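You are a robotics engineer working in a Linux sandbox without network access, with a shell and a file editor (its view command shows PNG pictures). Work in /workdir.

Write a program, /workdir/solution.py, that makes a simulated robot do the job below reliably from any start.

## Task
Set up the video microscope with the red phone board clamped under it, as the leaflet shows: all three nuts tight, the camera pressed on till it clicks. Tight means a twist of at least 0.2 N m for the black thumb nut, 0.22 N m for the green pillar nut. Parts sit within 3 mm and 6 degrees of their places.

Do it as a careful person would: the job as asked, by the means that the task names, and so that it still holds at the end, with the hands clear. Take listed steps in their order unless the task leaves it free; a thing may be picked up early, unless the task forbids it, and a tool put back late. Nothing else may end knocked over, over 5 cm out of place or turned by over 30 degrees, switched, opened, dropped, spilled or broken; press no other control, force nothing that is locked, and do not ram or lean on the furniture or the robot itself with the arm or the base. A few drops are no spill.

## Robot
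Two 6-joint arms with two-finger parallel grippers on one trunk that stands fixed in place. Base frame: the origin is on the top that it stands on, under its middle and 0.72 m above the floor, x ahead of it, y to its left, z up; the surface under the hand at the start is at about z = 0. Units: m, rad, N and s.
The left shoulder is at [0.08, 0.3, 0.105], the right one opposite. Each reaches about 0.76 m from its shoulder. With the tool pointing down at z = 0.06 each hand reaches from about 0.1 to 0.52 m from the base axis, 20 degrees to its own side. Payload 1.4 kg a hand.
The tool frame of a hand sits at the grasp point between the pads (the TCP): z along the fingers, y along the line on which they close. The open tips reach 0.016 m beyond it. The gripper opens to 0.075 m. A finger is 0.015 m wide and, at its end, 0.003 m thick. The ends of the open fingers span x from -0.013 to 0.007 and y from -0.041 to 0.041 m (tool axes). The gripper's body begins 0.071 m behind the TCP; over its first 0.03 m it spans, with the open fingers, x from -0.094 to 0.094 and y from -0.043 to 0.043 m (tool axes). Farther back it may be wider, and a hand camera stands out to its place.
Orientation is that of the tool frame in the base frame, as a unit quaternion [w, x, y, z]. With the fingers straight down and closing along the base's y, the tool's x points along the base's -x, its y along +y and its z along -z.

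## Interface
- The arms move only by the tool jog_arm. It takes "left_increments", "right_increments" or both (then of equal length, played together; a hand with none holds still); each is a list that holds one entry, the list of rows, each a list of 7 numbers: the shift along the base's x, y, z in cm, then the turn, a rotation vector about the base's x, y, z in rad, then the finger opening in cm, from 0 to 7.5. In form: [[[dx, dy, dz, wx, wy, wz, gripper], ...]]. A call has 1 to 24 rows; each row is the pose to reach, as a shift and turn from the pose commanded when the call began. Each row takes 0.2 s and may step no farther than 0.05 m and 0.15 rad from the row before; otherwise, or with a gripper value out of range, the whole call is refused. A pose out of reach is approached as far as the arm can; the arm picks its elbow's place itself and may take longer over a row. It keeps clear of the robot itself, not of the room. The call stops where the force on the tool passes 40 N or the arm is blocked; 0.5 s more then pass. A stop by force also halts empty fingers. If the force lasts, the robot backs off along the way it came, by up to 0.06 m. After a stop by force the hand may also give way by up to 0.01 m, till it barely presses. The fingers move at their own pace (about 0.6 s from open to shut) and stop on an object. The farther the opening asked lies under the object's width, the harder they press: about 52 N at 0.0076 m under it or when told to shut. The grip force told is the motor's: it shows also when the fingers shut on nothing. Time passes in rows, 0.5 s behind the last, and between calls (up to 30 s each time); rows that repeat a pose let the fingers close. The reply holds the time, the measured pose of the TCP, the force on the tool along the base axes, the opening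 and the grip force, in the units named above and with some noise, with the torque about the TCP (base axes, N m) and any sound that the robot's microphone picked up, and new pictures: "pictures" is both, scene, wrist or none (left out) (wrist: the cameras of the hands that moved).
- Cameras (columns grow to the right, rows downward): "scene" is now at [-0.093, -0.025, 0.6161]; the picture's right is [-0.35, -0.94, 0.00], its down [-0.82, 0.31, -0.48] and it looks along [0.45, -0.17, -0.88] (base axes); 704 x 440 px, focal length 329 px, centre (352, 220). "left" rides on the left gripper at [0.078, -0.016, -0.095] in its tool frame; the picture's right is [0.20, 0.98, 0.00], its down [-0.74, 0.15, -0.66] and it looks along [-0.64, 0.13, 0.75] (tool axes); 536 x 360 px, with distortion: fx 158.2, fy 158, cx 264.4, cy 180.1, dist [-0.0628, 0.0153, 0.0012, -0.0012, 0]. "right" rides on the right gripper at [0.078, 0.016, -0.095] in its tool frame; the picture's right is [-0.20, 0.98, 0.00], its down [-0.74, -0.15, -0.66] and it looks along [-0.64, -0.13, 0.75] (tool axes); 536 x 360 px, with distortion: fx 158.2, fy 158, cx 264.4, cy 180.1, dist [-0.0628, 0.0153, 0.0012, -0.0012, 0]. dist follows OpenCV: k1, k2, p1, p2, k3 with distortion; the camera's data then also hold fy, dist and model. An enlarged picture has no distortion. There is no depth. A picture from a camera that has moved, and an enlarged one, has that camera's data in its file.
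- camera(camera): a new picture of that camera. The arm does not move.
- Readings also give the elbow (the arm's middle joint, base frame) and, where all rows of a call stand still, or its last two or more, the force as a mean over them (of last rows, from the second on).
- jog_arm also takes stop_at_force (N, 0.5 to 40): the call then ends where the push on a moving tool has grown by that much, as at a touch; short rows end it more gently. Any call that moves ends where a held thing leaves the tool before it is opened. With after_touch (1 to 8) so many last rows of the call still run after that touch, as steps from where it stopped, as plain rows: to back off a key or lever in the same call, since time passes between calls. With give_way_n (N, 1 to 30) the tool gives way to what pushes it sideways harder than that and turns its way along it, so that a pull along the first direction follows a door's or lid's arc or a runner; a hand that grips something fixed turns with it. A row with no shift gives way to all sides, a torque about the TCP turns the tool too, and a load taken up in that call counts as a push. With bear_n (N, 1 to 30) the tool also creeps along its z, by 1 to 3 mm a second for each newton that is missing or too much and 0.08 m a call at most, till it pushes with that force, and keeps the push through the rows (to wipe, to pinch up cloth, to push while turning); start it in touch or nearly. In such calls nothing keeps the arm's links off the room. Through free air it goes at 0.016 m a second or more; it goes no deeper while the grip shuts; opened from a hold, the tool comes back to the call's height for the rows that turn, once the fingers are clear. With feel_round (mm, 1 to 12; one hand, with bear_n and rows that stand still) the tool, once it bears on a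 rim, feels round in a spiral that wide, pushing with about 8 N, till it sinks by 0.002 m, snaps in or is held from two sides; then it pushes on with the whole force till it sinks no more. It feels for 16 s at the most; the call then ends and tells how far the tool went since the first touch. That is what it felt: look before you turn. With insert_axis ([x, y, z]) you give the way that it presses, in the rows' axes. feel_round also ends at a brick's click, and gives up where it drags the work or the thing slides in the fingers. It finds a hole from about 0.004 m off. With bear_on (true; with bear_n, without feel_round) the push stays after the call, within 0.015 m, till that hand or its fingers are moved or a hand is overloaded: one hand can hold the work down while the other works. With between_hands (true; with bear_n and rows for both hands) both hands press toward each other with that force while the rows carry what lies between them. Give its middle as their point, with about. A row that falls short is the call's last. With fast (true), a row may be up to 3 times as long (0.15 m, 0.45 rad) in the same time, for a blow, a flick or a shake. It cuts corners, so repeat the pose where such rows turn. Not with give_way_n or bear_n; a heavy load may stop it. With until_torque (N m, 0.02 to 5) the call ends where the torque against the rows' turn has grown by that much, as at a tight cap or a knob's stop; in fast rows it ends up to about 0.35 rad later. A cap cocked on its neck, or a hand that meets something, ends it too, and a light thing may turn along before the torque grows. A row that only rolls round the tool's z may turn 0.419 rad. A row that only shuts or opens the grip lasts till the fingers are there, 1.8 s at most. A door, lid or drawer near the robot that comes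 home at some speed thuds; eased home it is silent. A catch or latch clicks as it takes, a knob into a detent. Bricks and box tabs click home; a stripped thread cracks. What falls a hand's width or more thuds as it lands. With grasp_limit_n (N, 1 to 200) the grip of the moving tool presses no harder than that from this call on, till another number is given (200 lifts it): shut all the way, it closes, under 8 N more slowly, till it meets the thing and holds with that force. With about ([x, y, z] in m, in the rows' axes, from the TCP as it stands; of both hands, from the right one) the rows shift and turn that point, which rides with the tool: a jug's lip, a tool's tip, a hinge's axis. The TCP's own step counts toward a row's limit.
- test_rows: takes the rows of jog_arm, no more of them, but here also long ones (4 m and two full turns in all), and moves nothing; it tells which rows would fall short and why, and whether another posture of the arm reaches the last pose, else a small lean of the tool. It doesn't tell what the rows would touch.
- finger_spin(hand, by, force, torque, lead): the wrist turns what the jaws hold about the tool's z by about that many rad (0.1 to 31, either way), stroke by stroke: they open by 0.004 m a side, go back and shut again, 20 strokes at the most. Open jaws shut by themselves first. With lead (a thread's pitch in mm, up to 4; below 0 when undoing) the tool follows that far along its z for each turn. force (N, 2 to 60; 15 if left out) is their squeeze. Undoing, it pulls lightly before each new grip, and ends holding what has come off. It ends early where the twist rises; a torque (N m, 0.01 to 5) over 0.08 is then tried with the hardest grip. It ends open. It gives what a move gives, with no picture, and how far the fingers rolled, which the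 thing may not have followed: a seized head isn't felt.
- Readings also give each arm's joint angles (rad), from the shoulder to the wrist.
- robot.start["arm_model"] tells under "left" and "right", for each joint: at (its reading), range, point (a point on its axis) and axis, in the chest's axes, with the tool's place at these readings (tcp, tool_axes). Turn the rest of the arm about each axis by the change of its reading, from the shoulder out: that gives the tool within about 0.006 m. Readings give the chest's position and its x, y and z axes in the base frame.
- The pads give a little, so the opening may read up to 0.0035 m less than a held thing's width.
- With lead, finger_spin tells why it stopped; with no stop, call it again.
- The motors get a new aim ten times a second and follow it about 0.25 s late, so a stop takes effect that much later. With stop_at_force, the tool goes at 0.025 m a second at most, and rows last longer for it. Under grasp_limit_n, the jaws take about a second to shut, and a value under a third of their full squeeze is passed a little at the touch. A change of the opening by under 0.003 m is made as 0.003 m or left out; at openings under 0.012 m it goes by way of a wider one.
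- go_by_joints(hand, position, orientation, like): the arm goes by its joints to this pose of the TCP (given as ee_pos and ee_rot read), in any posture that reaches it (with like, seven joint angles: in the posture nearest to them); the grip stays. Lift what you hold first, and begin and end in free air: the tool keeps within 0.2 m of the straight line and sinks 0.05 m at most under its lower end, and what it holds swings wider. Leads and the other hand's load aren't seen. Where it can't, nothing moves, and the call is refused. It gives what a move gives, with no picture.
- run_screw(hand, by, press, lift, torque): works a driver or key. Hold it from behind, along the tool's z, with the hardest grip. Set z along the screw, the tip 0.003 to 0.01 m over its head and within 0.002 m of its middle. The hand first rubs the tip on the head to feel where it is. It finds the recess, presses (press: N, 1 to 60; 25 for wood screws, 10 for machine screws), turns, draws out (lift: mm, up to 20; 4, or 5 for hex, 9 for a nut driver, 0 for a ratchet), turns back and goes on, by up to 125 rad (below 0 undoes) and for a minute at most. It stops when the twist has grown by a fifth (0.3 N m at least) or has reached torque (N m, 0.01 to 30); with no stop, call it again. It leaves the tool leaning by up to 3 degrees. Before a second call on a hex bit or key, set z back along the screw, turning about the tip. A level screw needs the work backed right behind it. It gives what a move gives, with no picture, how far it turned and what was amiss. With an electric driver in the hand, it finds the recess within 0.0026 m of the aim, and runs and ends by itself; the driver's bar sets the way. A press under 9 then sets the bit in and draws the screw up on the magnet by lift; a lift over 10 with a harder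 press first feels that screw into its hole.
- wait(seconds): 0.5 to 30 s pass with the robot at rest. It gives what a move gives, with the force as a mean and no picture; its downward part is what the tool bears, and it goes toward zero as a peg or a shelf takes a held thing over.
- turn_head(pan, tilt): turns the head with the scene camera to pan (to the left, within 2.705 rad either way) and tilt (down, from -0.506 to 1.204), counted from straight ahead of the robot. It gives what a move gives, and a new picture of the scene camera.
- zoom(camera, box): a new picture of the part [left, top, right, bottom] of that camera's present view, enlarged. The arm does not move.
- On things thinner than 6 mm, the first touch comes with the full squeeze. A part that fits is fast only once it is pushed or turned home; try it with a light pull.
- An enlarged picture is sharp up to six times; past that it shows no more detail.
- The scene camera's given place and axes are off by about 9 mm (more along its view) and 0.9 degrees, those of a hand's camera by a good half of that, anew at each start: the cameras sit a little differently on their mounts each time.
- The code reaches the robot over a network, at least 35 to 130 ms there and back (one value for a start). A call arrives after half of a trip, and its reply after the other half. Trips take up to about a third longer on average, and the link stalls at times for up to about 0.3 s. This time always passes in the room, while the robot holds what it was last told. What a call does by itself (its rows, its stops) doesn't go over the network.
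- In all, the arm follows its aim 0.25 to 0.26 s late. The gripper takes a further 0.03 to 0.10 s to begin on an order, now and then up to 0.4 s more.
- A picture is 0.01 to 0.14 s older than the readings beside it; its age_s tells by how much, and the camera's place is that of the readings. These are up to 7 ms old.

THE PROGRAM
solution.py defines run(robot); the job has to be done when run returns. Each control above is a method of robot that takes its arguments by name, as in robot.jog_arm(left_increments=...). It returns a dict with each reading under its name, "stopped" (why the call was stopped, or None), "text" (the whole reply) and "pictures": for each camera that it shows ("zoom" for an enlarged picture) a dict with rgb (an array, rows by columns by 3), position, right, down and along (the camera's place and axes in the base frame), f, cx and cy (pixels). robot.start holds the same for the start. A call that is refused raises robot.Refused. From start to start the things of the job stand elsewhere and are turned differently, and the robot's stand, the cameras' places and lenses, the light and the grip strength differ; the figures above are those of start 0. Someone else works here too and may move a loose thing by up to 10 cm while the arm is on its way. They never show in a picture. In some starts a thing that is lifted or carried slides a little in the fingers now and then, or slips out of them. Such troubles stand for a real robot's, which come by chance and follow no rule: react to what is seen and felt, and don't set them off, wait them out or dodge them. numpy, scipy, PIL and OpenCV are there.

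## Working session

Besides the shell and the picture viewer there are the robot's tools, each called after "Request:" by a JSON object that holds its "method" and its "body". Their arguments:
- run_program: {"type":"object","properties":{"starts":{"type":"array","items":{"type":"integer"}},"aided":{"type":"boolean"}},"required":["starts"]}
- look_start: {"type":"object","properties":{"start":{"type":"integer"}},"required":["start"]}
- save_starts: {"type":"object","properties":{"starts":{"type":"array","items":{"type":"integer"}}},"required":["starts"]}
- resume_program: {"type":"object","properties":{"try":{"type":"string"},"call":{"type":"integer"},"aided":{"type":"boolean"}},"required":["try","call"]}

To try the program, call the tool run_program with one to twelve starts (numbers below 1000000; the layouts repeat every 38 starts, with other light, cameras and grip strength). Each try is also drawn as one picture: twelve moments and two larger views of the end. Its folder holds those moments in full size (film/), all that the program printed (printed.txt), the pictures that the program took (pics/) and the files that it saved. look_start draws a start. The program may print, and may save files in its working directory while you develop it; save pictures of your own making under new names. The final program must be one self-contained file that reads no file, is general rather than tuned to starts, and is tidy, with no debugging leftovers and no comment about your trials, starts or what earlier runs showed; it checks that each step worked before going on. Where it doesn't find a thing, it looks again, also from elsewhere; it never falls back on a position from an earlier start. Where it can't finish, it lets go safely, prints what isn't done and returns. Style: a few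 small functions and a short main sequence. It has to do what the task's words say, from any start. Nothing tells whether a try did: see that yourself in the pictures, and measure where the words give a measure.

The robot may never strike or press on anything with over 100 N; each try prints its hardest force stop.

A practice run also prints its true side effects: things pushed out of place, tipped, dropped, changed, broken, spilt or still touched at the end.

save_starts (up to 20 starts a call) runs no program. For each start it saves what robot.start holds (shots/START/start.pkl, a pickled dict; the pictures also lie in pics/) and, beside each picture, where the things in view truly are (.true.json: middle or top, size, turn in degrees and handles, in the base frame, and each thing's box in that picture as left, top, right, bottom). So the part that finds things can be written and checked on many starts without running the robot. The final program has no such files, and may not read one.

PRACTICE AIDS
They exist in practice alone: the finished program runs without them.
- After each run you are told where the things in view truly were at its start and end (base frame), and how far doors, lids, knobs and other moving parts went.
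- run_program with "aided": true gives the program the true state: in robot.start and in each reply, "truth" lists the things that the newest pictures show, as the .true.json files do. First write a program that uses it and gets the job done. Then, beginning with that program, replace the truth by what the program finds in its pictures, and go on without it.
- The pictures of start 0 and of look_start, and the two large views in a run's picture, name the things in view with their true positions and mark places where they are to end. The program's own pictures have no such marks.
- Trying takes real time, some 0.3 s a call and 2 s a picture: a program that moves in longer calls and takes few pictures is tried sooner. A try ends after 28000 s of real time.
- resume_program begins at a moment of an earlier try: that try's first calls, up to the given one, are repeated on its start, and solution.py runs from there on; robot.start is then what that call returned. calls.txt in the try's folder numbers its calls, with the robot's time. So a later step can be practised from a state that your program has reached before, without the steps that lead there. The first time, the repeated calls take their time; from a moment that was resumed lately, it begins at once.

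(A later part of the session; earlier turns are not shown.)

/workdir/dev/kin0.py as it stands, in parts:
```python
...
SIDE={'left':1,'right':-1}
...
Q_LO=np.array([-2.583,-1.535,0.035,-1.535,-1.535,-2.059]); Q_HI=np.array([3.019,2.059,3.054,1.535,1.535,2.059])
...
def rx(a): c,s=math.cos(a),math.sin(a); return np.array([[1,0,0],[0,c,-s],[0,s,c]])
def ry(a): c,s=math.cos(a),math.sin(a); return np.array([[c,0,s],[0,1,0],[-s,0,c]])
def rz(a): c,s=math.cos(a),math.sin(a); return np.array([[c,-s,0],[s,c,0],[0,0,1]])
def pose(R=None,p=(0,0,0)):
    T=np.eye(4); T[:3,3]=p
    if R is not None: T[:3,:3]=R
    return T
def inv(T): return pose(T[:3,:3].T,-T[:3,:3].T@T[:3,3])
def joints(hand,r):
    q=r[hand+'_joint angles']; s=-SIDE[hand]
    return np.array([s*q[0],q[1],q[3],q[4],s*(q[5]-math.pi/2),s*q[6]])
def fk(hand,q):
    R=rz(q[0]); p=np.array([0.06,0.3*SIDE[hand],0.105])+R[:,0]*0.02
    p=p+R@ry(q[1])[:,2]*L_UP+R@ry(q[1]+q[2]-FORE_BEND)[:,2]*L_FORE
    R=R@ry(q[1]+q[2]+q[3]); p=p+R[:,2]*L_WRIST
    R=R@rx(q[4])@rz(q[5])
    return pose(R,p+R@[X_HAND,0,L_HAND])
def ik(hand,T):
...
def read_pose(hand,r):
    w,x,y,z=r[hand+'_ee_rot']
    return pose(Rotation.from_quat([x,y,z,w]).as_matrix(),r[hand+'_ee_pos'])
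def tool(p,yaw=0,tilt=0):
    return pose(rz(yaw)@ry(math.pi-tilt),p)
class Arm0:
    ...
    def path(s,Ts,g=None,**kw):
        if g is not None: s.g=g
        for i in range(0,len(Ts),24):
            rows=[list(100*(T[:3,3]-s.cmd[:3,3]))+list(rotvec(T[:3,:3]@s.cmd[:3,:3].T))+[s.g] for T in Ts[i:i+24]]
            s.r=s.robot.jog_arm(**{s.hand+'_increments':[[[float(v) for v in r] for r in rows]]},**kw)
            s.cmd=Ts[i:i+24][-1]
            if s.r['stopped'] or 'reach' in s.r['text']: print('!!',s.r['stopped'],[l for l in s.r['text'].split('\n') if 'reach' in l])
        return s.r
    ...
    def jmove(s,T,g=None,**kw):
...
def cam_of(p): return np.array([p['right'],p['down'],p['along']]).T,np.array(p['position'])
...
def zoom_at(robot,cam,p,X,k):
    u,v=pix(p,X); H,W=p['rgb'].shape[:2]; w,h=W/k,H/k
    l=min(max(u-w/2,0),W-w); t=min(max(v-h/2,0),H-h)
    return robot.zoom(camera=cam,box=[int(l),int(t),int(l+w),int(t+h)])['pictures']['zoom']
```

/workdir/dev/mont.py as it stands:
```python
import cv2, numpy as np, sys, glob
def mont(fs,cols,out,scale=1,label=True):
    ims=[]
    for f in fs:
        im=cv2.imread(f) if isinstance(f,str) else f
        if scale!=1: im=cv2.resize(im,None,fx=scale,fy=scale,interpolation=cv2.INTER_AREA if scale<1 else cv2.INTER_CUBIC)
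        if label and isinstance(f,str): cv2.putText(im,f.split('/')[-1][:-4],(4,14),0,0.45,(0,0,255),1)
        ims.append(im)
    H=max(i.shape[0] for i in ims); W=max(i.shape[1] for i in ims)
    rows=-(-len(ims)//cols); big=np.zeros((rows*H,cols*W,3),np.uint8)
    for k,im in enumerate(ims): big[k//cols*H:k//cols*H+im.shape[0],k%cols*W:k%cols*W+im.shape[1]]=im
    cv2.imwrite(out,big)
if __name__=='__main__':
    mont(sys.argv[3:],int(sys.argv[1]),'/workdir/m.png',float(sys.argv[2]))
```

View /workdir/m.png

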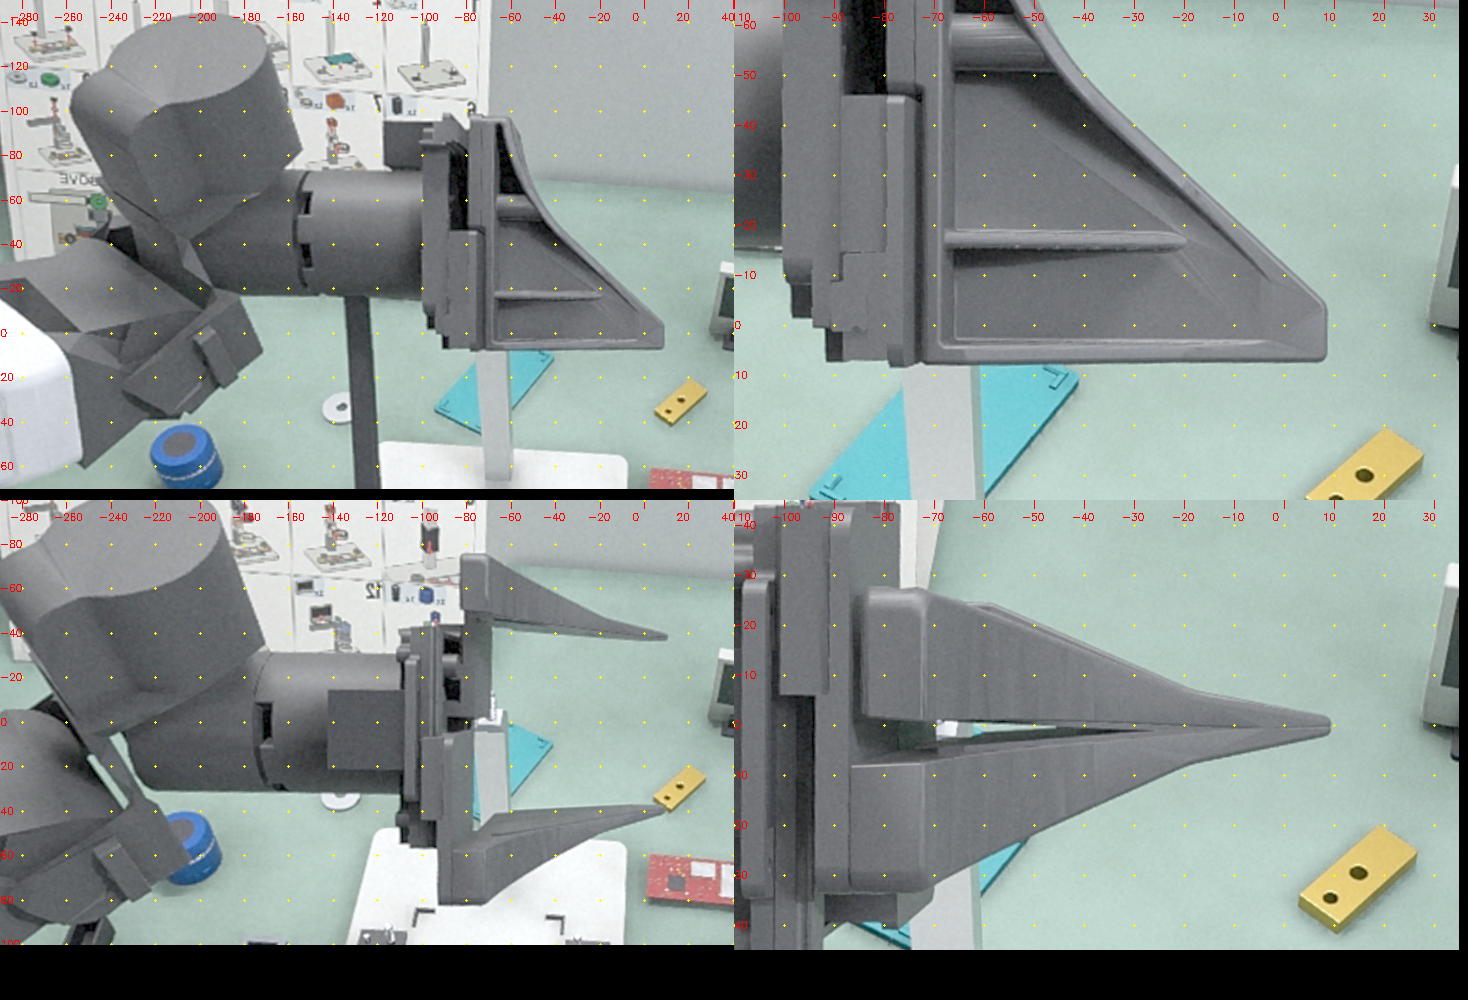

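```bash
cd /workdir
cat dev/kin0.py > solution.py; cat >> solution.py <<'EOF'
import pickle
def run(robot):
    R=Arm0(robot,'right')
    R.jmove(tool([0.40,-0.3,0.25],0,0.6))
    R.jmove(tool([0.29,-0.12,0.24],0.4,0.5))
    R.jmove(tool([0.22,-0.08,0.09],0.0,0.1))
    q0=ik('right',R.cmd); log=[]
    def go(qs,tag):
        r=R.path([fk('right',q) for q in qs]); log.append((tag,r['time'],qs[-1],joints('right',r),read_pose('right',r),r['right_ft_force']))
    for k in range(12): go([q0],'hold')
    for a in list(range(1,13))+list(range(11,-13,-1))+list(range(-11,1)): go([q0+0.002*a],'tri')
    for k in range(6): go([q0],'hold')
    for amp in (0.01,0.03,0.1):
      for s in (1,-1):
        go([q0+s*amp*0.3,q0+s*amp*0.6,q0+s*amp],'away'); go([q0+s*amp*0.6,q0+s*amp*0.3,q0],'back')
        for k in range(3): go([q0],'hold')
    for k in range(4):
        r=robot.wait(seconds=3); log.append(('wait',r['time'],q0,joints('right',r),read_pose('right',r),r['right_ft_force']))
    pickle.dump((q0,log),open('log.pkl','wb'))
EOF
```

```text
(no output)
```

Request:
{"method": "run_program", "body": {"starts": [0], "aided": true}}

```text
start 0: the program ran to its end; ended at 101 s after 103 calls; force stops 0; side effects: none; picture: runs/008_start0/film.png
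truly, at the start (base frame, m): teal board cradle middle [0.459, -0.101, 0.004], turned -153.0 degrees; red phone board middle [0.354, 0.078, 0.01], turned -87.0 degrees; gold board clamp middle [0.449, 0.059, 0.004], turned -140.0 degrees; gold board clamp middle [0.407, 0.166, 0.004], turned -5.0 degrees; long black spacer middle [0.272, 0.127, 0.028], turned 99.0 degrees; short orange spacer middle [0.06, 0.132, 0.01], turned -96.0 degrees; white ring lamp middle [0.134, -0.095, 0.011], turned 176.0 degrees; grey focus arm middle [0.205, -0.234, 0.02], turned -90.0 degrees; black zoom lens middle [0.475, -0.346, 0.043], turned -148.0 degrees; black monitor bracket middle [0.207, -0.359, 0.012], turned -4.0 degrees; thick silver washer middle [0.421, -0.223, 0.003], turned 121.0 degrees; small white monitor middle [0.532, 0.14, 0.043], turned -81.0 degrees; black thumb nut middle [0.202, 0.078, 0.008], turned -40.0 degrees; black thumb nut middle [0.11, 0.125, 0.008], turned 57.0 degrees; blue microscope camera middle [0.35, -0.321, 0.02], turned -67.0 degrees; red thumb nut middle [0.39, 0.345, 0.008], turned -90.0 degrees
truly, at the end (base frame, m): teal board cradle middle [0.459, -0.101, 0.004], turned -153.0 degrees; red phone board middle [0.354, 0.078, 0.01], turned -87.0 degrees; gold board clamp middle [0.449, 0.059, 0.004], turned -140.0 degrees; gold board clamp middle [0.407, 0.166, 0.004], turned -5.0 degrees; long black spacer middle [0.272, 0.127, 0.028], turned 99.0 degrees; short orange spacer middle [0.06, 0.132, 0.01], turned -96.0 degrees; white ring lamp middle [0.134, -0.095, 0.011], turned 176.0 degrees; grey focus arm middle [0.205, -0.234, 0.02], turned -90.0 degrees; black zoom lens middle [0.475, -0.346, 0.043], turned -148.0 degrees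; black monitor bracket middle [0.207, -0.359, 0.012], turned -4.0 degrees; thick silver washer middle [0.421, -0.223, 0.003], turned 121.0 degrees; small white monitor middle [0.532, 0.14, 0.043], turned -81.0 degrees; black thumb nut middle [0.202, 0.078, 0.008], turned -40.0 degrees; black thumb nut middle [0.11, 0.125, 0.008], turned 57.0 degrees; blue microscope camera middle [0.35, -0.321, 0.02], turned -67.0 degrees; green pillar nut middle [0.217, -0.459, 0.008], turned 144.0 degrees
```

```bash
cd /workdir; python3 -c "import matplotlib; print(matplotlib.__version__)"; python3 - <<'EOF'
import sys,glob; sys.path.insert(0,'dev')
from kin0 import *
import pickle
np.set_printoptions(precision=1,suppress=True,linewidth=150,sign=' ',floatmode='fixed')
q0,log=pickle.load(open(sorted(glob.glob('runs/*/log.pkl'))[-1],'rb'))
print(q0)
for i,(tag,t,qc,q,T,F) in enumerate(log):
    if tag=='tri' and i%2: continue
    print(tag,t,'%.0f'%(1000*(qc-q0)[0]),np.round(1000*(q-q0)).astype(int),1000*(T[:3,3]-fk('right',qc)[:3,3]),np.array(F))
EOF
```

```text
[ 0.9  0.1  1.9  1.1  0.1  0.9]
hold 5.8 0 [-2 -3 -9  6  8 -8] [ 2.1 -0.9  2.9] [-0.3 -0.4  0.0]
hold 6.6 0 [-2 -3 -9  6  8 -8] [ 2.1 -1.0  2.9] [-0.1  0.3 -0.3]
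hold 7.4 0 [-2 -3 -9  6  8 -8] [ 2.1 -1.0  2.8] [ 0.5  0.6  0.0]
hold 8.2 0 [-2 -3 -9  6  8 -8] [ 2.1 -1.0  2.8] [-0.6  0.3  0.1]
hold 9.0 0 [-2 -3 -9  6  8 -8] [ 2.0 -1.0  2.8] [ 0.5 -0.6  0.6]
hold 9.8 0 [-2 -3 -9  6  8 -8] [ 2.0 -1.0  2.8] [ 1.1 -0.4  1.1]
hold 10.6 0 [-2 -3 -9  6  8 -8] [ 2.0 -1.0  2.7] [-0.4 -0.4  0.0]
hold 11.4 0 [-2 -3 -9  6  8 -8] [ 2.0 -1.0  2.7] [ 0.1  0.3  0.9]
hold 12.2 0 [-2 -3 -9  6  8 -8] [ 1.9 -1.0  2.7] [ 0.4 -0.7  0.5]
hold 13.0 0 [-2 -3 -9  6  8 -8] [ 1.9 -1.0  2.7] [ 0.5 -0.8  0.0]
hold 13.8 0 [-2 -3 -8  6  8 -8] [ 1.9 -1.0  2.6] [-0.2 -0.3 -0.7]
hold 14.6 0 [-2 -2 -8  6  8 -8] [ 1.9 -1.0  2.6] [ 0.0 -0.2 -0.4]
tri 15.4 2 [-2  4 -4  7  8  1] [ 1.9 -0.9  1.0] [ 1.0  2.0  0.5]
tri 17.0 6 [ 3  4  1  9  8  3] [ 1.3 -0.5  1.7] [ 0.0  0.6 -0.5]
tri 18.6 10 [ 12   5  10   9   8   4] [-0.4  0.7  1.2] [-1.5 -1.5 -0.4]
tri 20.2 14 [ 12   9  13  11   9  13] [ 0.2  0.9  1.5] [-0.6  0.1  0.9]
tri 21.9 18 [ 17  14  19  16  13  17] [-0.5  0.7  1.0] [-1.4 -1.2 -1.0]
tri 23.6 22 [ 21  19  19  20  15  18] [ 0.1  1.6  1.5] [-0.1 -0.8  0.6]
tri 25.1 22 [ 22  23  22  20  16  22] [-0.8  0.7 -0.4] [ 0.8 -0.3 -0.2]
tri 26.8 18 [ 21  21  22  18  16  20] [-1.7 -0.4 -1.5] [ 0.6  0.8 -0.2]
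tri 28.4 14 [ 15  16  17  14  13  17] [-1.4 -0.4 -0.8] [-1.4 -2.7 -1.7]
tri 30.0 10 [ 14  14  10  11  15  17] [-0.9 -0.1 -0.9] [ 0.3  1.1  0.4]
tri 31.6 6 [ 10  11   8   7  13  15] [-1.0 -0.7 -2.0] [-0.3  0.1 -0.2]
tri 33.4 2 [ 7  5  1  6  9  6] [-0.8 -0.6 -0.9] [ 0.4  0.5 -0.5]
tri 35.0 -2 [ 1  2  1  0  8  3] [-1.0 -1.7 -2.1] [ 0.1  0.0 -1.0]
tri 36.5 -6 [-4  0 -4 -1 -1 -3] [-0.8 -1.6 -2.0] [-0.3 -0.2  0.6]
tri 38.1 -10 [-6 -2 -9 -3 -1 -3] [-0.8 -1.7 -2.8] [ 0.1 -1.2  0.1]
tri 39.7 -14 [-11  -3 -16  -6  -8 -13] [-0.8 -1.2 -2.5] [ 0.0  0.3 -0.3]
tri 41.3 -18 [-18 -14 -20 -13 -17 -13] [-0.8 -0.4 -0.7] [ 0.3  0.8  0.5]
tri 43.0 -22 [-21 -16 -23 -17 -19 -22] [-0.4 -0.6 -1.4] [-1.1  0.1 -0.1]
tri 44.5 -22 [-21 -21 -23 -22 -17 -20] [ 0.5 -0.1 -0.4] [-0.3 -0.1  0.1]
tri 46.1 -18 [-18 -21 -20 -19 -17 -17] [ 0.4  0.5  1.2] [ 0.4 -0.1  0.1]
tri 47.7 -14 [-13 -16 -16 -12 -15 -15] [-0.4  0.1  0.5] [-0.3 -0.9  0.4]
tri 49.3 -10 [-11  -9 -13  -6 -13 -15] [-0.2  0.0  0.4] [-1.1 -0.8 -0.2]
tri 50.9 -6 [ -6  -9  -6  -6 -10  -8] [-0.6  0.0  0.4] [-0.7 -2.5 -1.5]
tri 52.5 -2 [-2  2 -6  0 -8 -4] [-0.5  0.5  0.4] [-0.9 -1.4 -1.0]
hold 54.1 0 [-4  2 -4  0 -8 -4] [ 0.5  1.1  1.4] [-0.7  0.1 -0.2]
hold 54.9 0 [-4  2 -4  0 -8 -4] [ 0.5  1.1  1.3] [ 0.7  0.2 -0.4]
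hold 55.7 0 [-4  2 -4  0 -8 -4] [ 0.4  1.1  1.3] [ 0.2 -0.1 -1.0]
hold 56.5 0 [-4  2 -4  0 -8 -4] [ 0.4  1.1  1.3] [ 0.5  0.1  1.2]
hold 57.3 0 [-4  2 -4  0 -8 -4] [ 0.4  1.1  1.3] [ 0.4 -0.1  0.4]
hold 58.1 0 [-4  2 -4  0 -8 -4] [ 0.4  1.1  1.3] [-0.2  0.9 -0.3]
away 59.3 10 [  7   7  12   9   4   8] [-0.4 -0.1  0.5] [-1.7 -1.2 -1.4]
back 60.5 0 [ 3  5  3  4  4  6] [-1.7 -1.3 -1.8] [-0.3  0.5 -1.1]
hold 61.3 0 [ 3  4  3  4  4  6] [-1.7 -1.3 -1.8] [-0.4 -0.4 -0.8]
hold 62.1 0 [ 3  4  3  4  4  6] [-1.6 -1.3 -1.7] [ 0.4 -0.1 -0.7]
hold 62.9 0 [ 3  4  3  4  4  6] [-1.6 -1.3 -1.7] [-0.7  0.3  0.5]
away 64.1 -10 [-7 -5 -8 -3 -5 -8] [-1.6 -2.2 -2.3] [-0.7 -0.5 -1.3]
back 65.3 0 [ 0 -3 -1 -1  1 -3] [ 0.5  0.2  1.0] [-1.4 -2.2 -0.6]
hold 66.1 0 [ 0 -5 -1 -1 -1  1] [ 0.2  0.3  1.1] [ 0.4  0.2  0.0]
hold 66.9 0 [ 0 -3 -1 -1 -1  1] [ 0.2  0.3  1.1] [-0.4 -0.5  0.3]
hold 67.7 0 [ 0 -3 -1 -1 -1  1] [ 0.1  0.3  1.1] [ 0.4 -0.8 -0.2]
away 68.9 30 [ 28  28  26  30  25  24] [ 0.5  1.2  1.5] [ 0.3 -0.6  0.1]
back 70.1 0 [ 3  9  1  6  4  3] [-1.1 -1.3 -2.1] [ 1.1  2.3  0.2]
hold 70.9 0 [ 3  4  1  2  6  3] [-0.7 -0.6 -1.4] [-0.6  0.6 -0.6]
hold 71.7 0 [ 3  4  1  2  6  3] [-0.7 -0.6 -1.4] [ 0.2  0.8  0.3]
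hold 72.5 0 [ 3  4  1  2  6  3] [-0.7 -0.6 -1.4] [ 0.4  0.3 -0.2]
away 73.7 -30 [-26 -26 -25 -26 -22 -29] [-1.4 -1.6 -2.5] [-0.4 -0.4 -0.6]
back 74.9 0 [-2 -3 -2 -6 -5 -4] [ 1.0  1.8  1.2] [ 0.0  0.2  1.0]
hold 75.7 0 [-2 -3 -2 -6 -6 -6] [ 1.0  1.9  1.2] [ 0.2  0.2  0.7]
hold 76.5 0 [-2 -3 -2 -6 -6 -6] [ 0.9  1.9  1.2] [-0.6  0.1  0.6]
hold 77.3 0 [-2 -3 -2 -6 -6 -6] [ 0.9  1.9  1.2] [ 0.5 -1.1 -0.3]
away 78.5 100 [  99   94   97   95   97  100] [ 0.9  1.9  1.4] [ 0.8  1.5  0.7]
back 79.7 0 [ 1  4  1  7  8  4] [-0.9 -2.0 -0.9] [ 2.3  1.8  1.3]
hold 80.5 0 [ 1  4  1  9  9  4] [-0.9 -2.1 -0.9] [-1.0  0.1  0.8]
hold 81.3 0 [ 1  4  1  9  9  4] [-0.9 -2.1 -0.9] [ 1.7  0.8  0.3]
hold 82.1 0 [ 1  4  1  9  9  4] [-0.9 -2.1 -0.9] [ 0.0  0.6  0.6]
away 83.2 -100 [-96 -94 -97 -96 -94 -95] [-1.4 -0.9 -3.4] [-1.4 -1.8 -1.5]
back 84.4 0 [-4  2 -6  0 -3 -4] [ 1.4  0.9  1.1] [-0.8 -0.3  0.2]
hold 85.2 0 [ 0  2 -6 -1 -3 -4] [ 0.9  1.5  1.1] [ 0.8 -1.0 -0.6]
hold 86.1 0 [ 0  2 -6 -1 -3 -4] [ 0.9  1.5  1.1] [-0.9  0.0  0.8]
hold 86.9 0 [ 0  2 -6 -1 -3 -4] [ 0.9  1.5  1.1] [ 0.5  0.1  0.6]
wait 90.5 0 [ 0  2 -6 -1 -3 -4] [ 0.9  1.5  1.0] [ 0.3 -0.6  0.4]
wait 94.0 0 [ 0  2 -6 -1 -3 -4] [ 0.9  1.5  1.0] [-0.4 -1.5  0.3]
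wait 97.6 0 [ 0  2 -6 -1 -3 -4] [ 0.9  1.4  1.0] [ 0.3 -0.4 -1.0]
wait 101.2 0 [ 0  2 -6 -1 -3 -4] [ 0.8  1.4  1.0] [ 0.1  0.3 -0.5]Traceback (most recent call last):
  File "<string>", line 1, in <module>
    import matplotlib; print(matplotlib.__version__)
    ^^^^^^^^^^^^^^^^^
ModuleNotFoundError: No module named 'matplotlib'
```

```bash
cd /workdir
cat > dev/util.py <<'EOF'
import json, cv2, numpy as np, glob
def load(path):
    path=path.replace('.png','').replace('.json','')
    p=json.load(open(path+'.json')); p['rgb']=cv2.imread(path+'.png')[:,:,::-1].copy(); return p
EOF
python3 - <<'EOF'
import sys; sys.path.insert(0,'dev')
from kin0 import *; from util import *
np.set_printoptions(precision=1,suppress=True,linewidth=150)
def bp(n,uv,z,off=(0,0)):
    p=load(f'runs/005_start0/pics/{n:03d}_zoom'); R,c=cam_of(p)
    d=R@[(uv[0]-off[0]-p['cx'])/p['f'],(uv[1]-off[1]-p['cy'])/p['f'],1]
    return 1000*(c+d*(z/1000-c[2])/d[2])
def show(name,n,pts,z,off=(0,0),org=None,yaw=0):
    P=np.array([bp(n,u,z,off) for u in pts])
    if org is not None: P=(P-[org[0],org[1],0])@rz(np.radians(yaw))
    print(name,' '.join('(%.1f,%.1f)'%tuple(q[:2]) for q in P))
def height(n,top,xy,off=(0,0)):
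    zs=np.arange(0,250,0.1); return zs[np.argmin([np.linalg.norm(bp(n,top,z,off)[:2]-xy[:2]) for z in zs[::1]])]
show('L corners',7,[(236,147),(538,113),(573,265),(255,303)],17)
show('L ends',7,[(276,144),(240,184),(498,119),(545,149)],17)
show('blocks',7,[(145,204),(239,196),(243,251),(149,259),(555,154),(648,149),(657,200),(565,207)],20)
show('studs',7,[(214,225),(166,230),(587,180),(634,174)],20)
show('pillar foot',7,[(345,47),(396,42)],14)
show('base',7,[(101,20),(130,365),(160,384),(685,321),(640,100)],14)
show('base',10,[(820,779),(1295,728)],14,(704,440))
show('cradle',10,[(944,574),(1192,668),(1100,716)],4,(704,440),(459,-101),-153)
show('cradleL',10,[(954,573),(977,563),(969,583),(1182,668),(1167,655),(1160,675)],7,(704,440),(459,-101),-153)
show('board',12,[(256,180),(498,145),(509,231),(260,269)],10,(0,0),(354,78),-87)
show('shield',12,[(282,183),(345,175),(350,241),(285,249),(360,173),(409,166),(411,192),(361,200),(424,194),(461,190),(463,220),(426,224)],11.5,(0,0),(354,78),-87)
show('clamp',12,[(133,71),(185,69),(170,177),(117,178),(150,118),(141,119),(160,117),(156,84),(148,84),(164,83)],8,(0,0),(407,166),-5)
show('spacer',15,[(1014,665),(1117,662),(1106,776),(1000,777),(1029,682),(1100,680),(1091,758),(1018,760)],20,(704,440),(60,132),-96)
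show('nut',15,[(1051,546),(1140,538),(1081,541),(1106,540)],15,(704,440),(110,125),0)
show('lamp',16,[(189,1102),(372,1098),(220,1099),(341,1097),(195,1101),(214,1100)],14,(0,880),(134,-95),176)
show('lamp arm',16,[(372,1073),(494,1067),(372,1121),(494,1116)],12,(0,880),(134,-95),176)
show('lamp sl',16,[(492,1031),(587,1027),(602,1121),(503,1125),(510,1046),(575,1043),(585,1105),(518,1109)],22,(0,880),(134,-95),176)
show('focus sl',17,[(1019,925),(1102,920),(1124,994),(1040,1000),(1035,936),(1093,932),(1109,984),(1051,989)],40,(704,880),(205,-234),-90)
show('focus box',17,[(1049,1001),(1119,995),(1141,1061),(1071,1068)],38,(704,880),(205,-234),-90)
show('focus ring',17,[(1052,1205),(1210,1212),(1076,1203),(1189,1211),(1130,1281),(1131,1260)],18,(704,880),(205,-234),-90)
show('bracket',18,[(316,1343),(374,1339),(485,1628),(421,1634),(330,1352),(364,1349),(470,1624),(436,1626),(426,1668),(516,1660)],24,(0,1320),(207,-359),-4)
show('washer',20,[(153,268),(232,268),(181,267),(204,267)],5,(0,0),(421,-223),0)
show('green',18,[(617,1478),(657,1483),(684,1489)],15,(0,1320),(217,-459),0)
a=bp(7,(214,225),20); print('stud h',height(7,(211,190),a), 'dowel',height(7,(164,218),bp(7,(166,230),20)))
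a=bp(11,(394,1293),14,(0,880)); print(a,'pillar front top',height(11,(401,1004),a,(0,880)))
a=a+[10,0,0]; print('stud foot',height(11,(396,970),a,(0,880)),'stud top',height(11,(398,918),a,(0,880)))
EOF
```

```text
L corners (309.7,-42.0) (307.9,-154.1) (243.5,-152.6) (245.2,-40.4)
L ends (308.8,-56.6) (293.8,-41.4) (307.5,-139.0) (292.1,-153.3)
blocks (288.7,-6.8) (287.0,-40.3) (264.5,-38.8) (266.2,-6.0) (287.6,-155.7) (284.7,-189.5) (263.3,-187.4) (265.3,-154.3)
studs (276.5,-30.1) (276.9,-13.1) (275.1,-164.6) (275.1,-181.9)
pillar foot (350.2,-88.8) (349.7,-108.3)
base (376.7,1.8) (229.5,4.7) (220.9,-4.7) (217.8,-186.6) (309.9,-193.7)
base (382.1,-5.7) (379.3,-194.9)
cradle (-43.6,-14.4) (59.3,39.4) (57.5,-6.8)
cradleL (-39.3,-12.1) (-38.3,-0.8) (-30.8,-10.1) (58.8,34.3) (49.7,33.6) (56.5,24.6)
board (-33.8,19.5) (58.1,17.5) (57.2,-22.7) (-34.5,-21.0)
shield (-24.0,15.0) (-0.4,14.0) (-1.0,-16.3) (-24.8,-15.1) (5.3,13.8) (23.8,13.3) (23.3,1.2) (4.6,1.3) (28.0,-0.7) (41.9,-1.7) (41.1,-15.4) (27.4,-14.4)
clamp (26.9,-2.5) (26.6,-22.9) (-25.7,-22.8) (-24.9,-2.7) (3.1,-11.9) (2.8,-8.5) (3.3,-15.8) (19.8,-12.4) (19.9,-9.2) (20.1,-15.4)
spacer (-8.6,15.4) (21.3,14.9) (21.2,-15.5) (-8.6,-14.4) (-3.7,10.5) (16.8,10.1) (16.5,-10.6) (-4.1,-10.2)
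nut (0.3,5.0) (-1.3,-21.8) (0.5,-4.0) (-0.3,-11.5)
lamp (0.5,-53.7) (3.8,4.1) (0.3,-43.8) (2.7,-5.6) (0.3,-51.7) (0.5,-45.7)
lamp arm (-5.1,5.4) (-4.0,44.6) (10.4,3.4) (11.9,42.0)
lamp sl (-12.1,44.1) (-11.0,74.5) (19.5,73.3) (18.3,42.5) (-6.7,49.0) (-6.1,69.7) (14.0,69.0) (13.6,48.0)
focus sl (-1.0,60.6) (28.8,58.3) (26.8,27.7) (-2.7,29.7) (3.3,55.3) (24.1,53.9) (23.0,32.4) (2.4,33.4)
focus box (1.1,30.0) (25.8,28.7) (25.0,2.5) (0.7,3.5)
focus ring (-13.7,-35.8) (37.8,-46.1) (-5.6,-36.3) (31.0,-44.7) (3.5,-65.6) (6.2,-58.6)
bracket (75.1,-5.3) (75.2,-27.2) (-42.2,-24.9) (-42.6,-2.9) (70.8,-9.2) (71.1,-22.1) (-40.3,-20.5) (-40.2,-8.9) (-54.8,-0.2) (-54.3,-30.9)
washer (-0.7,0.3) (-5.5,-31.7) (-1.9,-11.1) (-3.3,-20.5)
green (-1.5,0.5) (-5.5,-12.6) (-9.3,-20.9)
stud h 43.6 dowel 28.3
[349.6 -98.5  14. ] pillar front top 172.0
stud foot 177.20000000000002 stud top 199.70000000000002
```

```bash
cd /workdir; cat dev/kin0.py > solution.py; cat >> solution.py <<'EOF'
import pickle
def run(robot):
    A={'right':Arm0(robot,'right'),'left':Arm0(robot,'left')}
    log=[]; n=[0]
    def ok(h,T):
        q=ik(h,T); return q is not None and (q>Q_LO+0.02).all() and (q<Q_HI-0.02).all()
    def high(h,X):
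        az=math.atan2(X[1]-0.3*SIDE[h],X[0]-0.06); r=min(max(math.hypot(X[1]-0.3*SIDE[h],X[0]-0.06),0.25),0.42)
        return tool([0.06+r*math.cos(az),0.3*SIDE[h]+r*math.sin(az),0.29],az,0.7)
    def shot(h,name,X,k):
        a=A[h]; a.path([a.cmd]*2)
        p=dict(a_p[h]); T=read_pose(h,a.r); C=T@mount[h]
        p.update(position=C[:3,3],right=C[:3,0],down=C[:3,1],along=C[:3,2])
        z=zoom_at(robot,h,p,X,k); log.append(dict(hand=h,name=name,q=joints(h,a.r),T=T,pic=z,width=a.r[h+'_width']))
    a_p={h:robot.start['pictures'][h] for h in A}
    mount={h:inv(read_pose(h,robot.start))@pose(*cam_of(a_p[h])) for h in A}
    for h in A: A[h].jmove(high(h,[0.4,0.3*SIDE[h]]))
    S=np.array([0.285,-0.097,0.03])
    rng=np.random.default_rng(1)
    for h in A:
        a=A[h]; a.jmove(high(h,S)); c=0
        az=math.atan2(S[1]-0.3*SIDE[h],S[0]-0.06)
        while c<(14 if h=='right' else 8):
            yaw=az+rng.uniform(-1.6,1.6); tilt=rng.uniform(0.3,0.8)
            R=rz(az)@rx(rng.uniform(-0.3,0.3))@ry(-tilt)@rz(yaw-az)@ry(math.pi)
            d=R@np.array([-0.45,0,0.89]); P=S-d*rng.uniform(0.25,0.36)-R@[0.078,0,-0.095]
            T=pose(R,P)
            if P[2]<0.235 or not ok(h,T) or (T@[-0.097,0,-0.06,1])[2]<0.235 or (T@[0.09,0,-0.08,1])[2]<0.235: continue
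            a.jmove(T); shot(h,'stand',S,3.2); c+=1
        a.jmove(high(h,S)); a.jmove(high(h,[0.4,0.3*SIDE[h]]))
    a=A['right']; a.jmove(high('right',[0.2,-0.1]))
    for P,yaw,tilt in (([0.23,-0.097,0.10],0,0.0),([0.24,-0.097,0.07],0,0.3),([0.25,-0.097,0.07],1.3,0.0),([0.24,-0.06,0.06],0.6,0.0),([0.22,-0.1,0.06],-0.4,0.2)):
        a.jmove(tool(P,yaw,tilt)); shot('right','stand',[0.276,-0.097,0.014],2.0)
    a.jmove(tool([0.22,-0.1,0.1],0.3,0.1)); a.jmove(high('right',[0.2,-0.1])); a.jmove(high('right',[0.4,-0.3]))
    things={'right':[('lamp',.134,-.095,.022,2.8),('focus',.205,-.234,.04,2.8),('bracket',.207,-.359,.024,2.3),('green',.217,-.459,.015,6),('camera',.35,-.321,.04,5),('lens',.475,-.346,.086,4),('washer',.421,-.223,.005,6)],
            'left':[('cradle',.459,-.101,.007,3),('board',.354,.078,.011,3),('clamp',.407,.166,.008,5),('long',.272,.127,.055,4),('nut',.202,.078,.015,6),('short',.06,.132,.02,5),('monitor',.532,.14,.082,3)]}
    for h in A:
        a=A[h]
        for name,x,y,top,k in things[h]:
            X=np.array([x,y,top/2]); a.jmove(high(h,X)); az=math.atan2(y-0.3*SIDE[h],x-0.06); r=math.hypot(y-0.3*SIDE[h],x-0.06)
            for roll,tilt in ((0,0.0 if r<0.45 else 0.4),(1.4,0.1 if r<0.45 else 0.4),(-1.4,0.1 if r<0.45 else 0.4),(0,0.5)):
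                if name=='cradle' and roll: continue
                R=rz(az)@ry(-tilt)@rz(roll)@ry(math.pi); d=R@np.array([-0.5,0,0.87])
                P=X-d*(0.165+top*0.6)-R@[0.078,0,-0.095]; P[2]=max(P[2],top+0.03,0.075)
                if name=='cradle': P[2]=0.2; P[:2]+=[0.03,0.03]; R=rz(az)@ry(math.pi-0.5); k=6
                T=pose(R,P)
                if not ok(h,T): print('skip',name,roll); continue
                a.jmove(T); shot(h,name,X,k)
            a.jmove(high(h,X))
        a.jmove(high(h,[0.4,0.3*SIDE[h]]))
    pickle.dump(log,open('log.pkl','wb'))
EOF
```

```text
(no output)
```

Request:
{"method": "run_program", "body": {"starts": [0], "aided": true}}

```text
start 0: the program ran to its end; ended at 389 s after 280 calls; force stops 3, the hardest at 52 N; side effects: none; picture: runs/009_start0/film.png
truly, at the start (base frame, m): teal board cradle middle [0.459, -0.101, 0.004], turned -153.0 degrees; red phone board middle [0.354, 0.078, 0.01], turned -87.0 degrees; gold board clamp middle [0.449, 0.059, 0.004], turned -140.0 degrees; gold board clamp middle [0.407, 0.166, 0.004], turned -5.0 degrees; long black spacer middle [0.272, 0.127, 0.028], turned 99.0 degrees; short orange spacer middle [0.06, 0.132, 0.01], turned -96.0 degrees; white ring lamp middle [0.134, -0.095, 0.011], turned 176.0 degrees; grey focus arm middle [0.205, -0.234, 0.02], turned -90.0 degrees; black zoom lens middle [0.475, -0.346, 0.043], turned -148.0 degrees; black monitor bracket middle [0.207, -0.359, 0.012], turned -4.0 degrees; thick silver washer middle [0.421, -0.223, 0.003], turned 121.0 degrees; small white monitor middle [0.532, 0.14, 0.043], turned -81.0 degrees; black thumb nut middle [0.202, 0.078, 0.008], turned -40.0 degrees; black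 thumb nut middle [0.11, 0.125, 0.008], turned 57.0 degrees; blue microscope camera middle [0.35, -0.321, 0.02], turned -67.0 degrees; red thumb nut middle [0.39, 0.345, 0.008], turned -90.0 degrees
truly, at the end (base frame, m): teal board cradle middle [0.459, -0.101, 0.004], turned -153.0 degrees; red phone board middle [0.354, 0.078, 0.01], turned -87.0 degrees; gold board clamp middle [0.449, 0.059, 0.004], turned -140.0 degrees; gold board clamp middle [0.407, 0.166, 0.004], turned -5.0 degrees; short orange spacer middle [0.06, 0.132, 0.01], turned -96.0 degrees; white ring lamp middle [0.134, -0.095, 0.011], turned 176.0 degrees; grey focus arm middle [0.205, -0.234, 0.02], turned -90.0 degrees; black zoom lens middle [0.475, -0.346, 0.043], turned -148.0 degrees; black monitor bracket middle [0.158, -0.435, 0.012], turned 5.0 degrees; thick silver washer middle [0.421, -0.223, 0.003], turned 121.0 degrees; small white monitor middle [0.532, 0.14, 0.043], turned -81.0 degrees; black thumb nut middle [0.202, 0.078, 0.008], turned -40.0 degrees; black thumb nut middle [0.11, 0.125, 0.008], turned 57.0 degrees; blue microscope camera middle [0.35, -0.321, 0.02], turned -67.0 degrees; green pillar nut middle [0.165, -0.538, 0.008], turned 153.0 degrees; microscope base middle [0.302, -0.085, 0.099], turned -90.0 degrees
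16 (row 16: joint 4 at its end (1 is at the shoulder); short by 0.006 m and 0.14 rad)']
skip lens 0
!! None ['right hand out of reach, approached as far as the arm can: row 4 (row 4: joint 6 at its end (1 is at the shoulder); short by 0.004 m and 0.035 rad)']
!! None ['right hand out of reach, approached as far as the arm can: row 6 (row 6: joint 4 at its end (1 is at the shoulder); short by 0.005 m and 0.122 rad)']
!! None ['right hand out of reach, approached as far as the arm can: row 6 (row 6: joint 6 at its end (1 is at the shoulder); short by 0.003 m and 0.052 rad)']
!! None ['right hand out of reach, approached as far as the arm can: row 5 (row 5: joint 6 at its end (1 is at the shoulder); short by 0.01 m and 0.017 rad)']
!! None ['right hand out of reach, approached as far as the arm can: row 3 (row 3: joint 6 at its end (1 is at the shoulder); short by 0.004 m and 0.14 rad)']
!! None ['right hand out of reach, approached as far as the arm can: row 11 (row 11: joint 4 at its end (1 is at the shoulder); short by 0.003 m and 0.14 rad)']
!! None ["right hand out of reach, approached as far as the arm can: row 11 (row 11: the arm would meet the robot's body; short by 0.003 m and 0.157 rad)"]
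!! None ['right hand out of reach, approached as far as the arm can: row 3 (row 3: joint 6 at its end (1 is at the shoulder); short by 0.011 m and 0.017 rad)']
skip cradle 0
skip cradle 0
!! None ["left hand out of reach, approached as far as the arm can: row 2 (row 2: the arm would meet the robot's body; short by 0.003 m and 0.07 rad)"]
!! None ["left hand out of reach, approached as far as the arm can: row 1 (row 1: the arm would meet the robot's body; short by 0.005 m and 0.122 rad)"]
!! None ['left hand out of reach, approached as far as the arm can: row 6 (row 6: joint 4 at its end (1 is at the shoulder); short by 0.034 m and 0.017 rad)']
!! None ['left hand out of reach, approached as far as the arm can: row 4 (row 4: joint 4 at its end (1 is at the shoulder); short by 0.03 m and 0.087 rad)']
!! None ['left hand out of reach, approached as far as the arm can: row 9 (row 9: joint 6 at its end (1 is at the shoulder); short by 0.002 m and 0.07 rad)']
!! None ['left hand out of reach, approached as far as the arm can: row 4 (row 4: joint 4 at its end (1 is at the shoulder); short by 0.011 m and 0.017 rad)']
!! None ['left hand out of reach, approached as far as the arm can: row 1 (row 1: joint 4 at its end (1 is at the shoulder); short by 0.01 m and 0.017 rad)']
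```

```bash
cd /workdir; python3 - <<'EOF'
import sys,glob; sys.path.insert(0,'dev')
from mont import mont
import pickle,cv2
f=sorted(glob.glob('runs/*/log.pkl'))[-1]; print(f)
log=pickle.load(open(f,'rb'))
print([(i,l['name']) for i,l in enumerate(log)])
ims=[]
for i,l in enumerate(log):
    im=l['pic']['rgb'][:,:,::-1].copy(); cv2.putText(im,str(i),(5,40),0,1.5,(0,0,255),3); ims.append(im)
mont(ims,9,'m.png',0.33)
EOF
```

```text
runs/009_start0/log.pkl
[(0, 'stand'), (1, 'stand'), (2, 'stand'), (3, 'stand'), (4, 'stand'), (5, 'stand'), (6, 'stand'), (7, 'stand'), (8, 'stand'), (9, 'stand'), (10, 'stand'), (11, 'stand'), (12, 'stand'), (13, 'stand'), (14, 'stand'), (15, 'stand'), (16, 'stand'), (17, 'stand'), (18, 'stand'), (19, 'stand'), (20, 'stand'), (21, 'stand'), (22, 'stand'), (23, 'stand'), (24, 'stand'), (25, 'stand'), (26, 'stand'), (27, 'lamp'), (28, 'lamp'), (29, 'lamp'), (30, 'lamp'), (31, 'focus'), (32, 'focus'), (33, 'focus'), (34, 'focus'), (35, 'bracket'), (36, 'bracket'), (37, 'bracket'), (38, 'bracket'), (39, 'green'), (40, 'green'), (41, 'green'), (42, 'green'), (43, 'camera'), (44, 'camera'), (45, 'camera'), (46, 'camera'), (47, 'lens'), (48, 'lens'), (49, 'lens'), (50, 'washer'), (51, 'washer'), (52, 'washer'), (53, 'washer'), (54, 'board'), (55, 'board'), (56, 'board'), (57, 'board'), (58, 'clamp'), (59, 'clamp'), (60, 'clamp'), (61, 'clamp'), (62, 'long'), (63, 'long'), (64, 'long'), (65, 'long'), (66, 'nut'), (67, 'nut'), (68, 'nut'), (69, 'nut'), (70, 'short'), (71, 'short'), (72, 'short'), (73, 'short'), (74, 'monitor'), (75, 'monitor'), (76, 'monitor'), (77, 'monitor')]
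```

View /workdir/m.png

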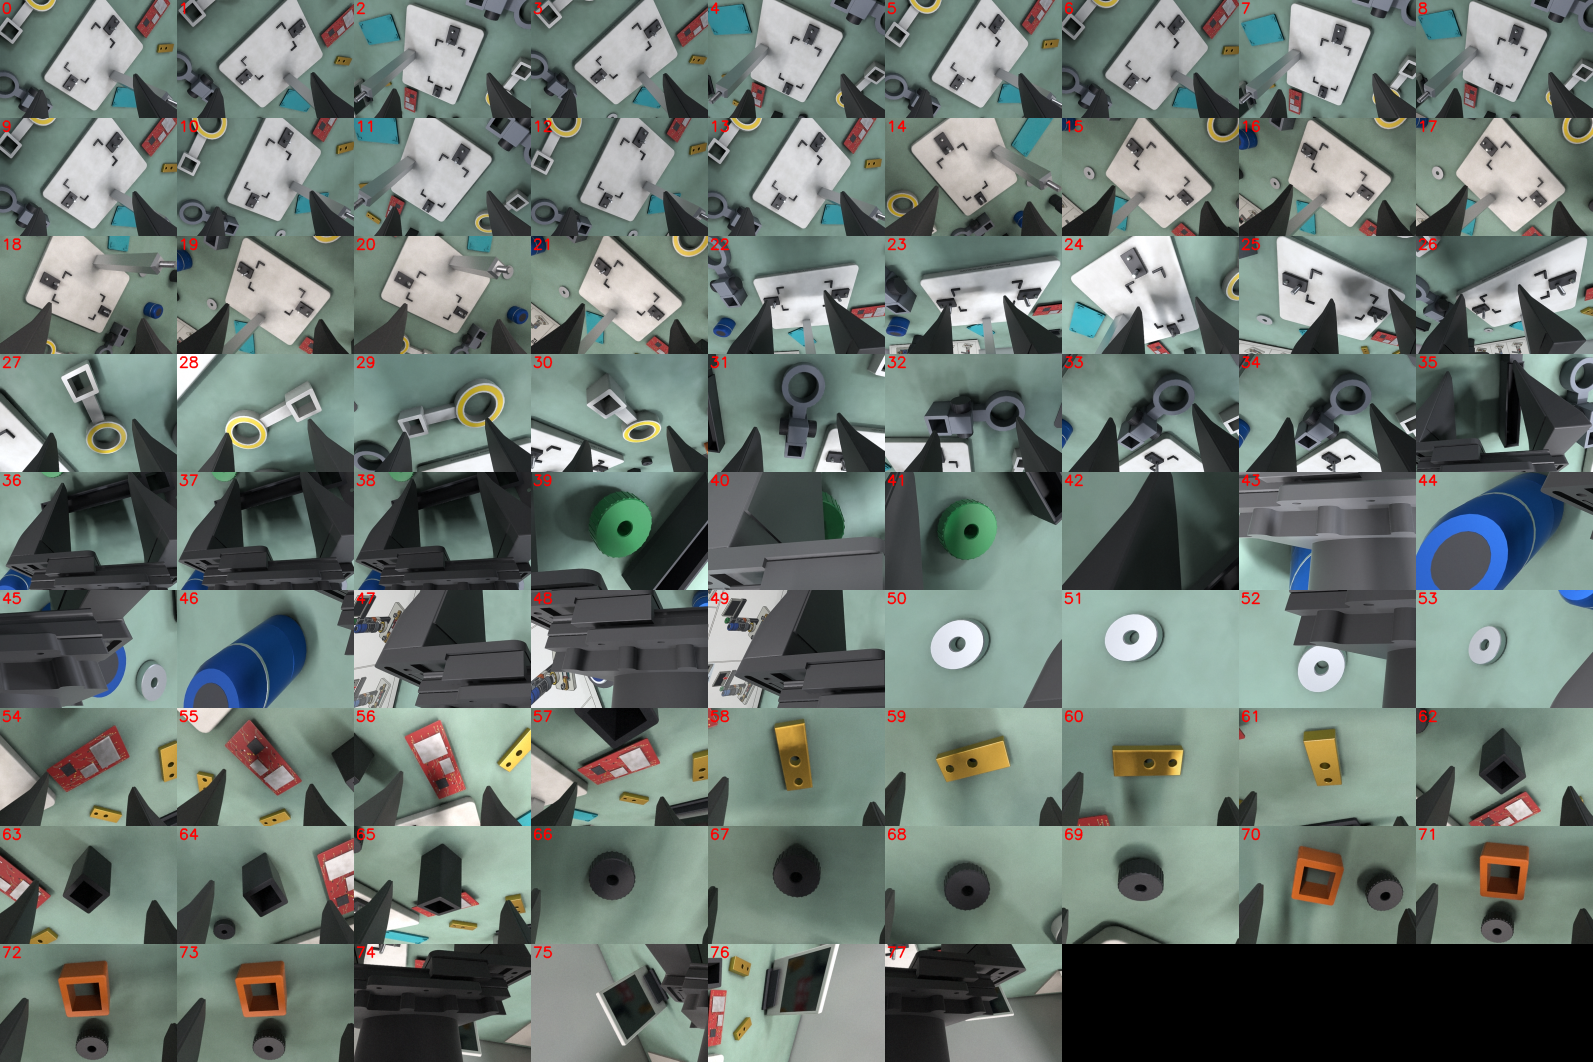

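```bash
cd /workdir; head -12 runs/009_start0/printed.txt | cut -c1-260; grep -v "^!! None" runs/009_start0/printed.txt | cut -c1-300; grep -h -A3 '"microscope base"' -o -E '"name": "microscope base"[^}]*' -r runs/009_start0 shots 2>/dev/null | head -3; python3 - <<'EOF'
import sys,glob; sys.path.insert(0,'dev')
from kin0 import *
import pickle
np.set_printoptions(precision=3,suppress=True,linewidth=150)
log=pickle.load(open('runs/009_start0/log.pkl','rb'))
for i in (27,28,29,30,31,32,33,34,70,71,72,73): print(i,log[i]['q'],log[i]['T'][:3,3])
EOF
```

```text
!! None ["right hand out of reach, approached as far as the arm can: row 11 (row 11: the arm would meet the robot's body; short by 0.001 m and 0.052 rad)"]
!! None ["right hand out of reach, approached as far as the arm can: row 7 (row 7: the arm would meet the robot's body; short by 0.004 m and 0.14 rad)"]
!! None ["right hand out of reach, approached as far as the arm can: row 1 (row 1: the arm would meet the robot's body; short by 0.005 m and 0.105 rad)"]
!! None ['right hand out of reach, approached as far as the arm can: row 4 (row 4: joint 4 at its end (1 is at the shoulder); short by 0.014 m and 0.0 rad)']
!! stopped in row 7 (right hand): the force on the tool passed its limit at 40 N (the readings are from after the stop); the commanded pose is now the measured one []
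!! None ["right hand out of reach, approached as far as the arm can: row 10 (row 10: the arm would meet the robot's body; short by 0.001 m and 0.087 rad)"]
!! None ["right hand out of reach, approached as far as the arm can: row 2 (row 2: the arm would meet the robot's body; short by 0.004 m and 0.105 rad)"]
!! None ["right hand out of reach, approached as far as the arm can: row 1 (row 1: the arm would meet the robot's body; short by 0.005 m and 0.122 rad)"]
!! None ['right hand out of reach, approached as far as the arm can: row 5 (row 5: joint 4 at its end (1 is at the shoulder); short by 0.011 m and 0.0 rad)']
!! stopped in row 6 (right hand): the force on the tool passed its limit at 40 N (the readings are from after the stop); the commanded pose is now the measured one []
!! None ['right hand out of reach, approached as far as the arm can: row 6 (row 6: joint 6 at its end (1 is at the shoulder); short by 0.003 m and 0.07 rad)']
!! stopped in row 19 (right hand): the arm was blocked (forearm on something outside); the commanded pose is now the measured one []
!! stopped in row 7 (right hand): the force on the tool passed its limit at 40 N (the readings are from after the stop); the commanded pose is now the measured one []
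!! stopped in row 6 (right hand): the force on the tool passed its limit at 40 N (the readings are from after the stop); the commanded pose is now the measured one []
!! stopped in row 19 (right hand): the arm was blocked (forearm on something outside); the commanded pose is now the measured one []
!! stopped in row 6 (right hand): the force on the tool passed its limit at 52 N (the readings are from after the stop); the commanded pose is now the measured one []
skip lens 0
skip cradle 0
skip cradle 0
27 [ 1.225 -0.063  2.079  1.124  0.     0.   ] [ 0.13  -0.106  0.077]
28 [ 1.381 -0.272  2.257  1.061  0.014 -1.239] [ 0.142 -0.105  0.076]
29 [ 1.066 -0.272  2.262  1.058 -0.014  1.234] [ 0.121 -0.099  0.074]
30 [ 1.21  -0.644  2.47   0.866  0.     0.183] [ 0.116 -0.129  0.077]
31 [ 0.403 -0.291  2.218  1.264  0.005  0.14 ] [ 0.186 -0.24   0.091]
32 [ 0.667 -0.503  2.346  1.218  0.068 -0.984] [ 0.199 -0.251  0.09 ]
33 [ 0.527 -0.499  2.349  1.227  0.047 -0.386] [ 0.176 -0.26   0.085]
34 [ 0.531 -0.506  2.351  1.229  0.047 -0.386] [ 0.175 -0.26   0.086]
70 [-1.573 -0.258  2.244  1.157 -0.007  0.002] [0.061 0.143 0.076]
71 [-1.36  -0.478  2.386  1.143  0.021 -1.182] [0.049 0.139 0.075]
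72 [-1.381 -0.48   2.386  1.143  0.019 -1.021] [0.048 0.146 0.075]
73 [-1.381 -0.48   2.386  1.143  0.019 -1.021] [0.048 0.146 0.075]
```

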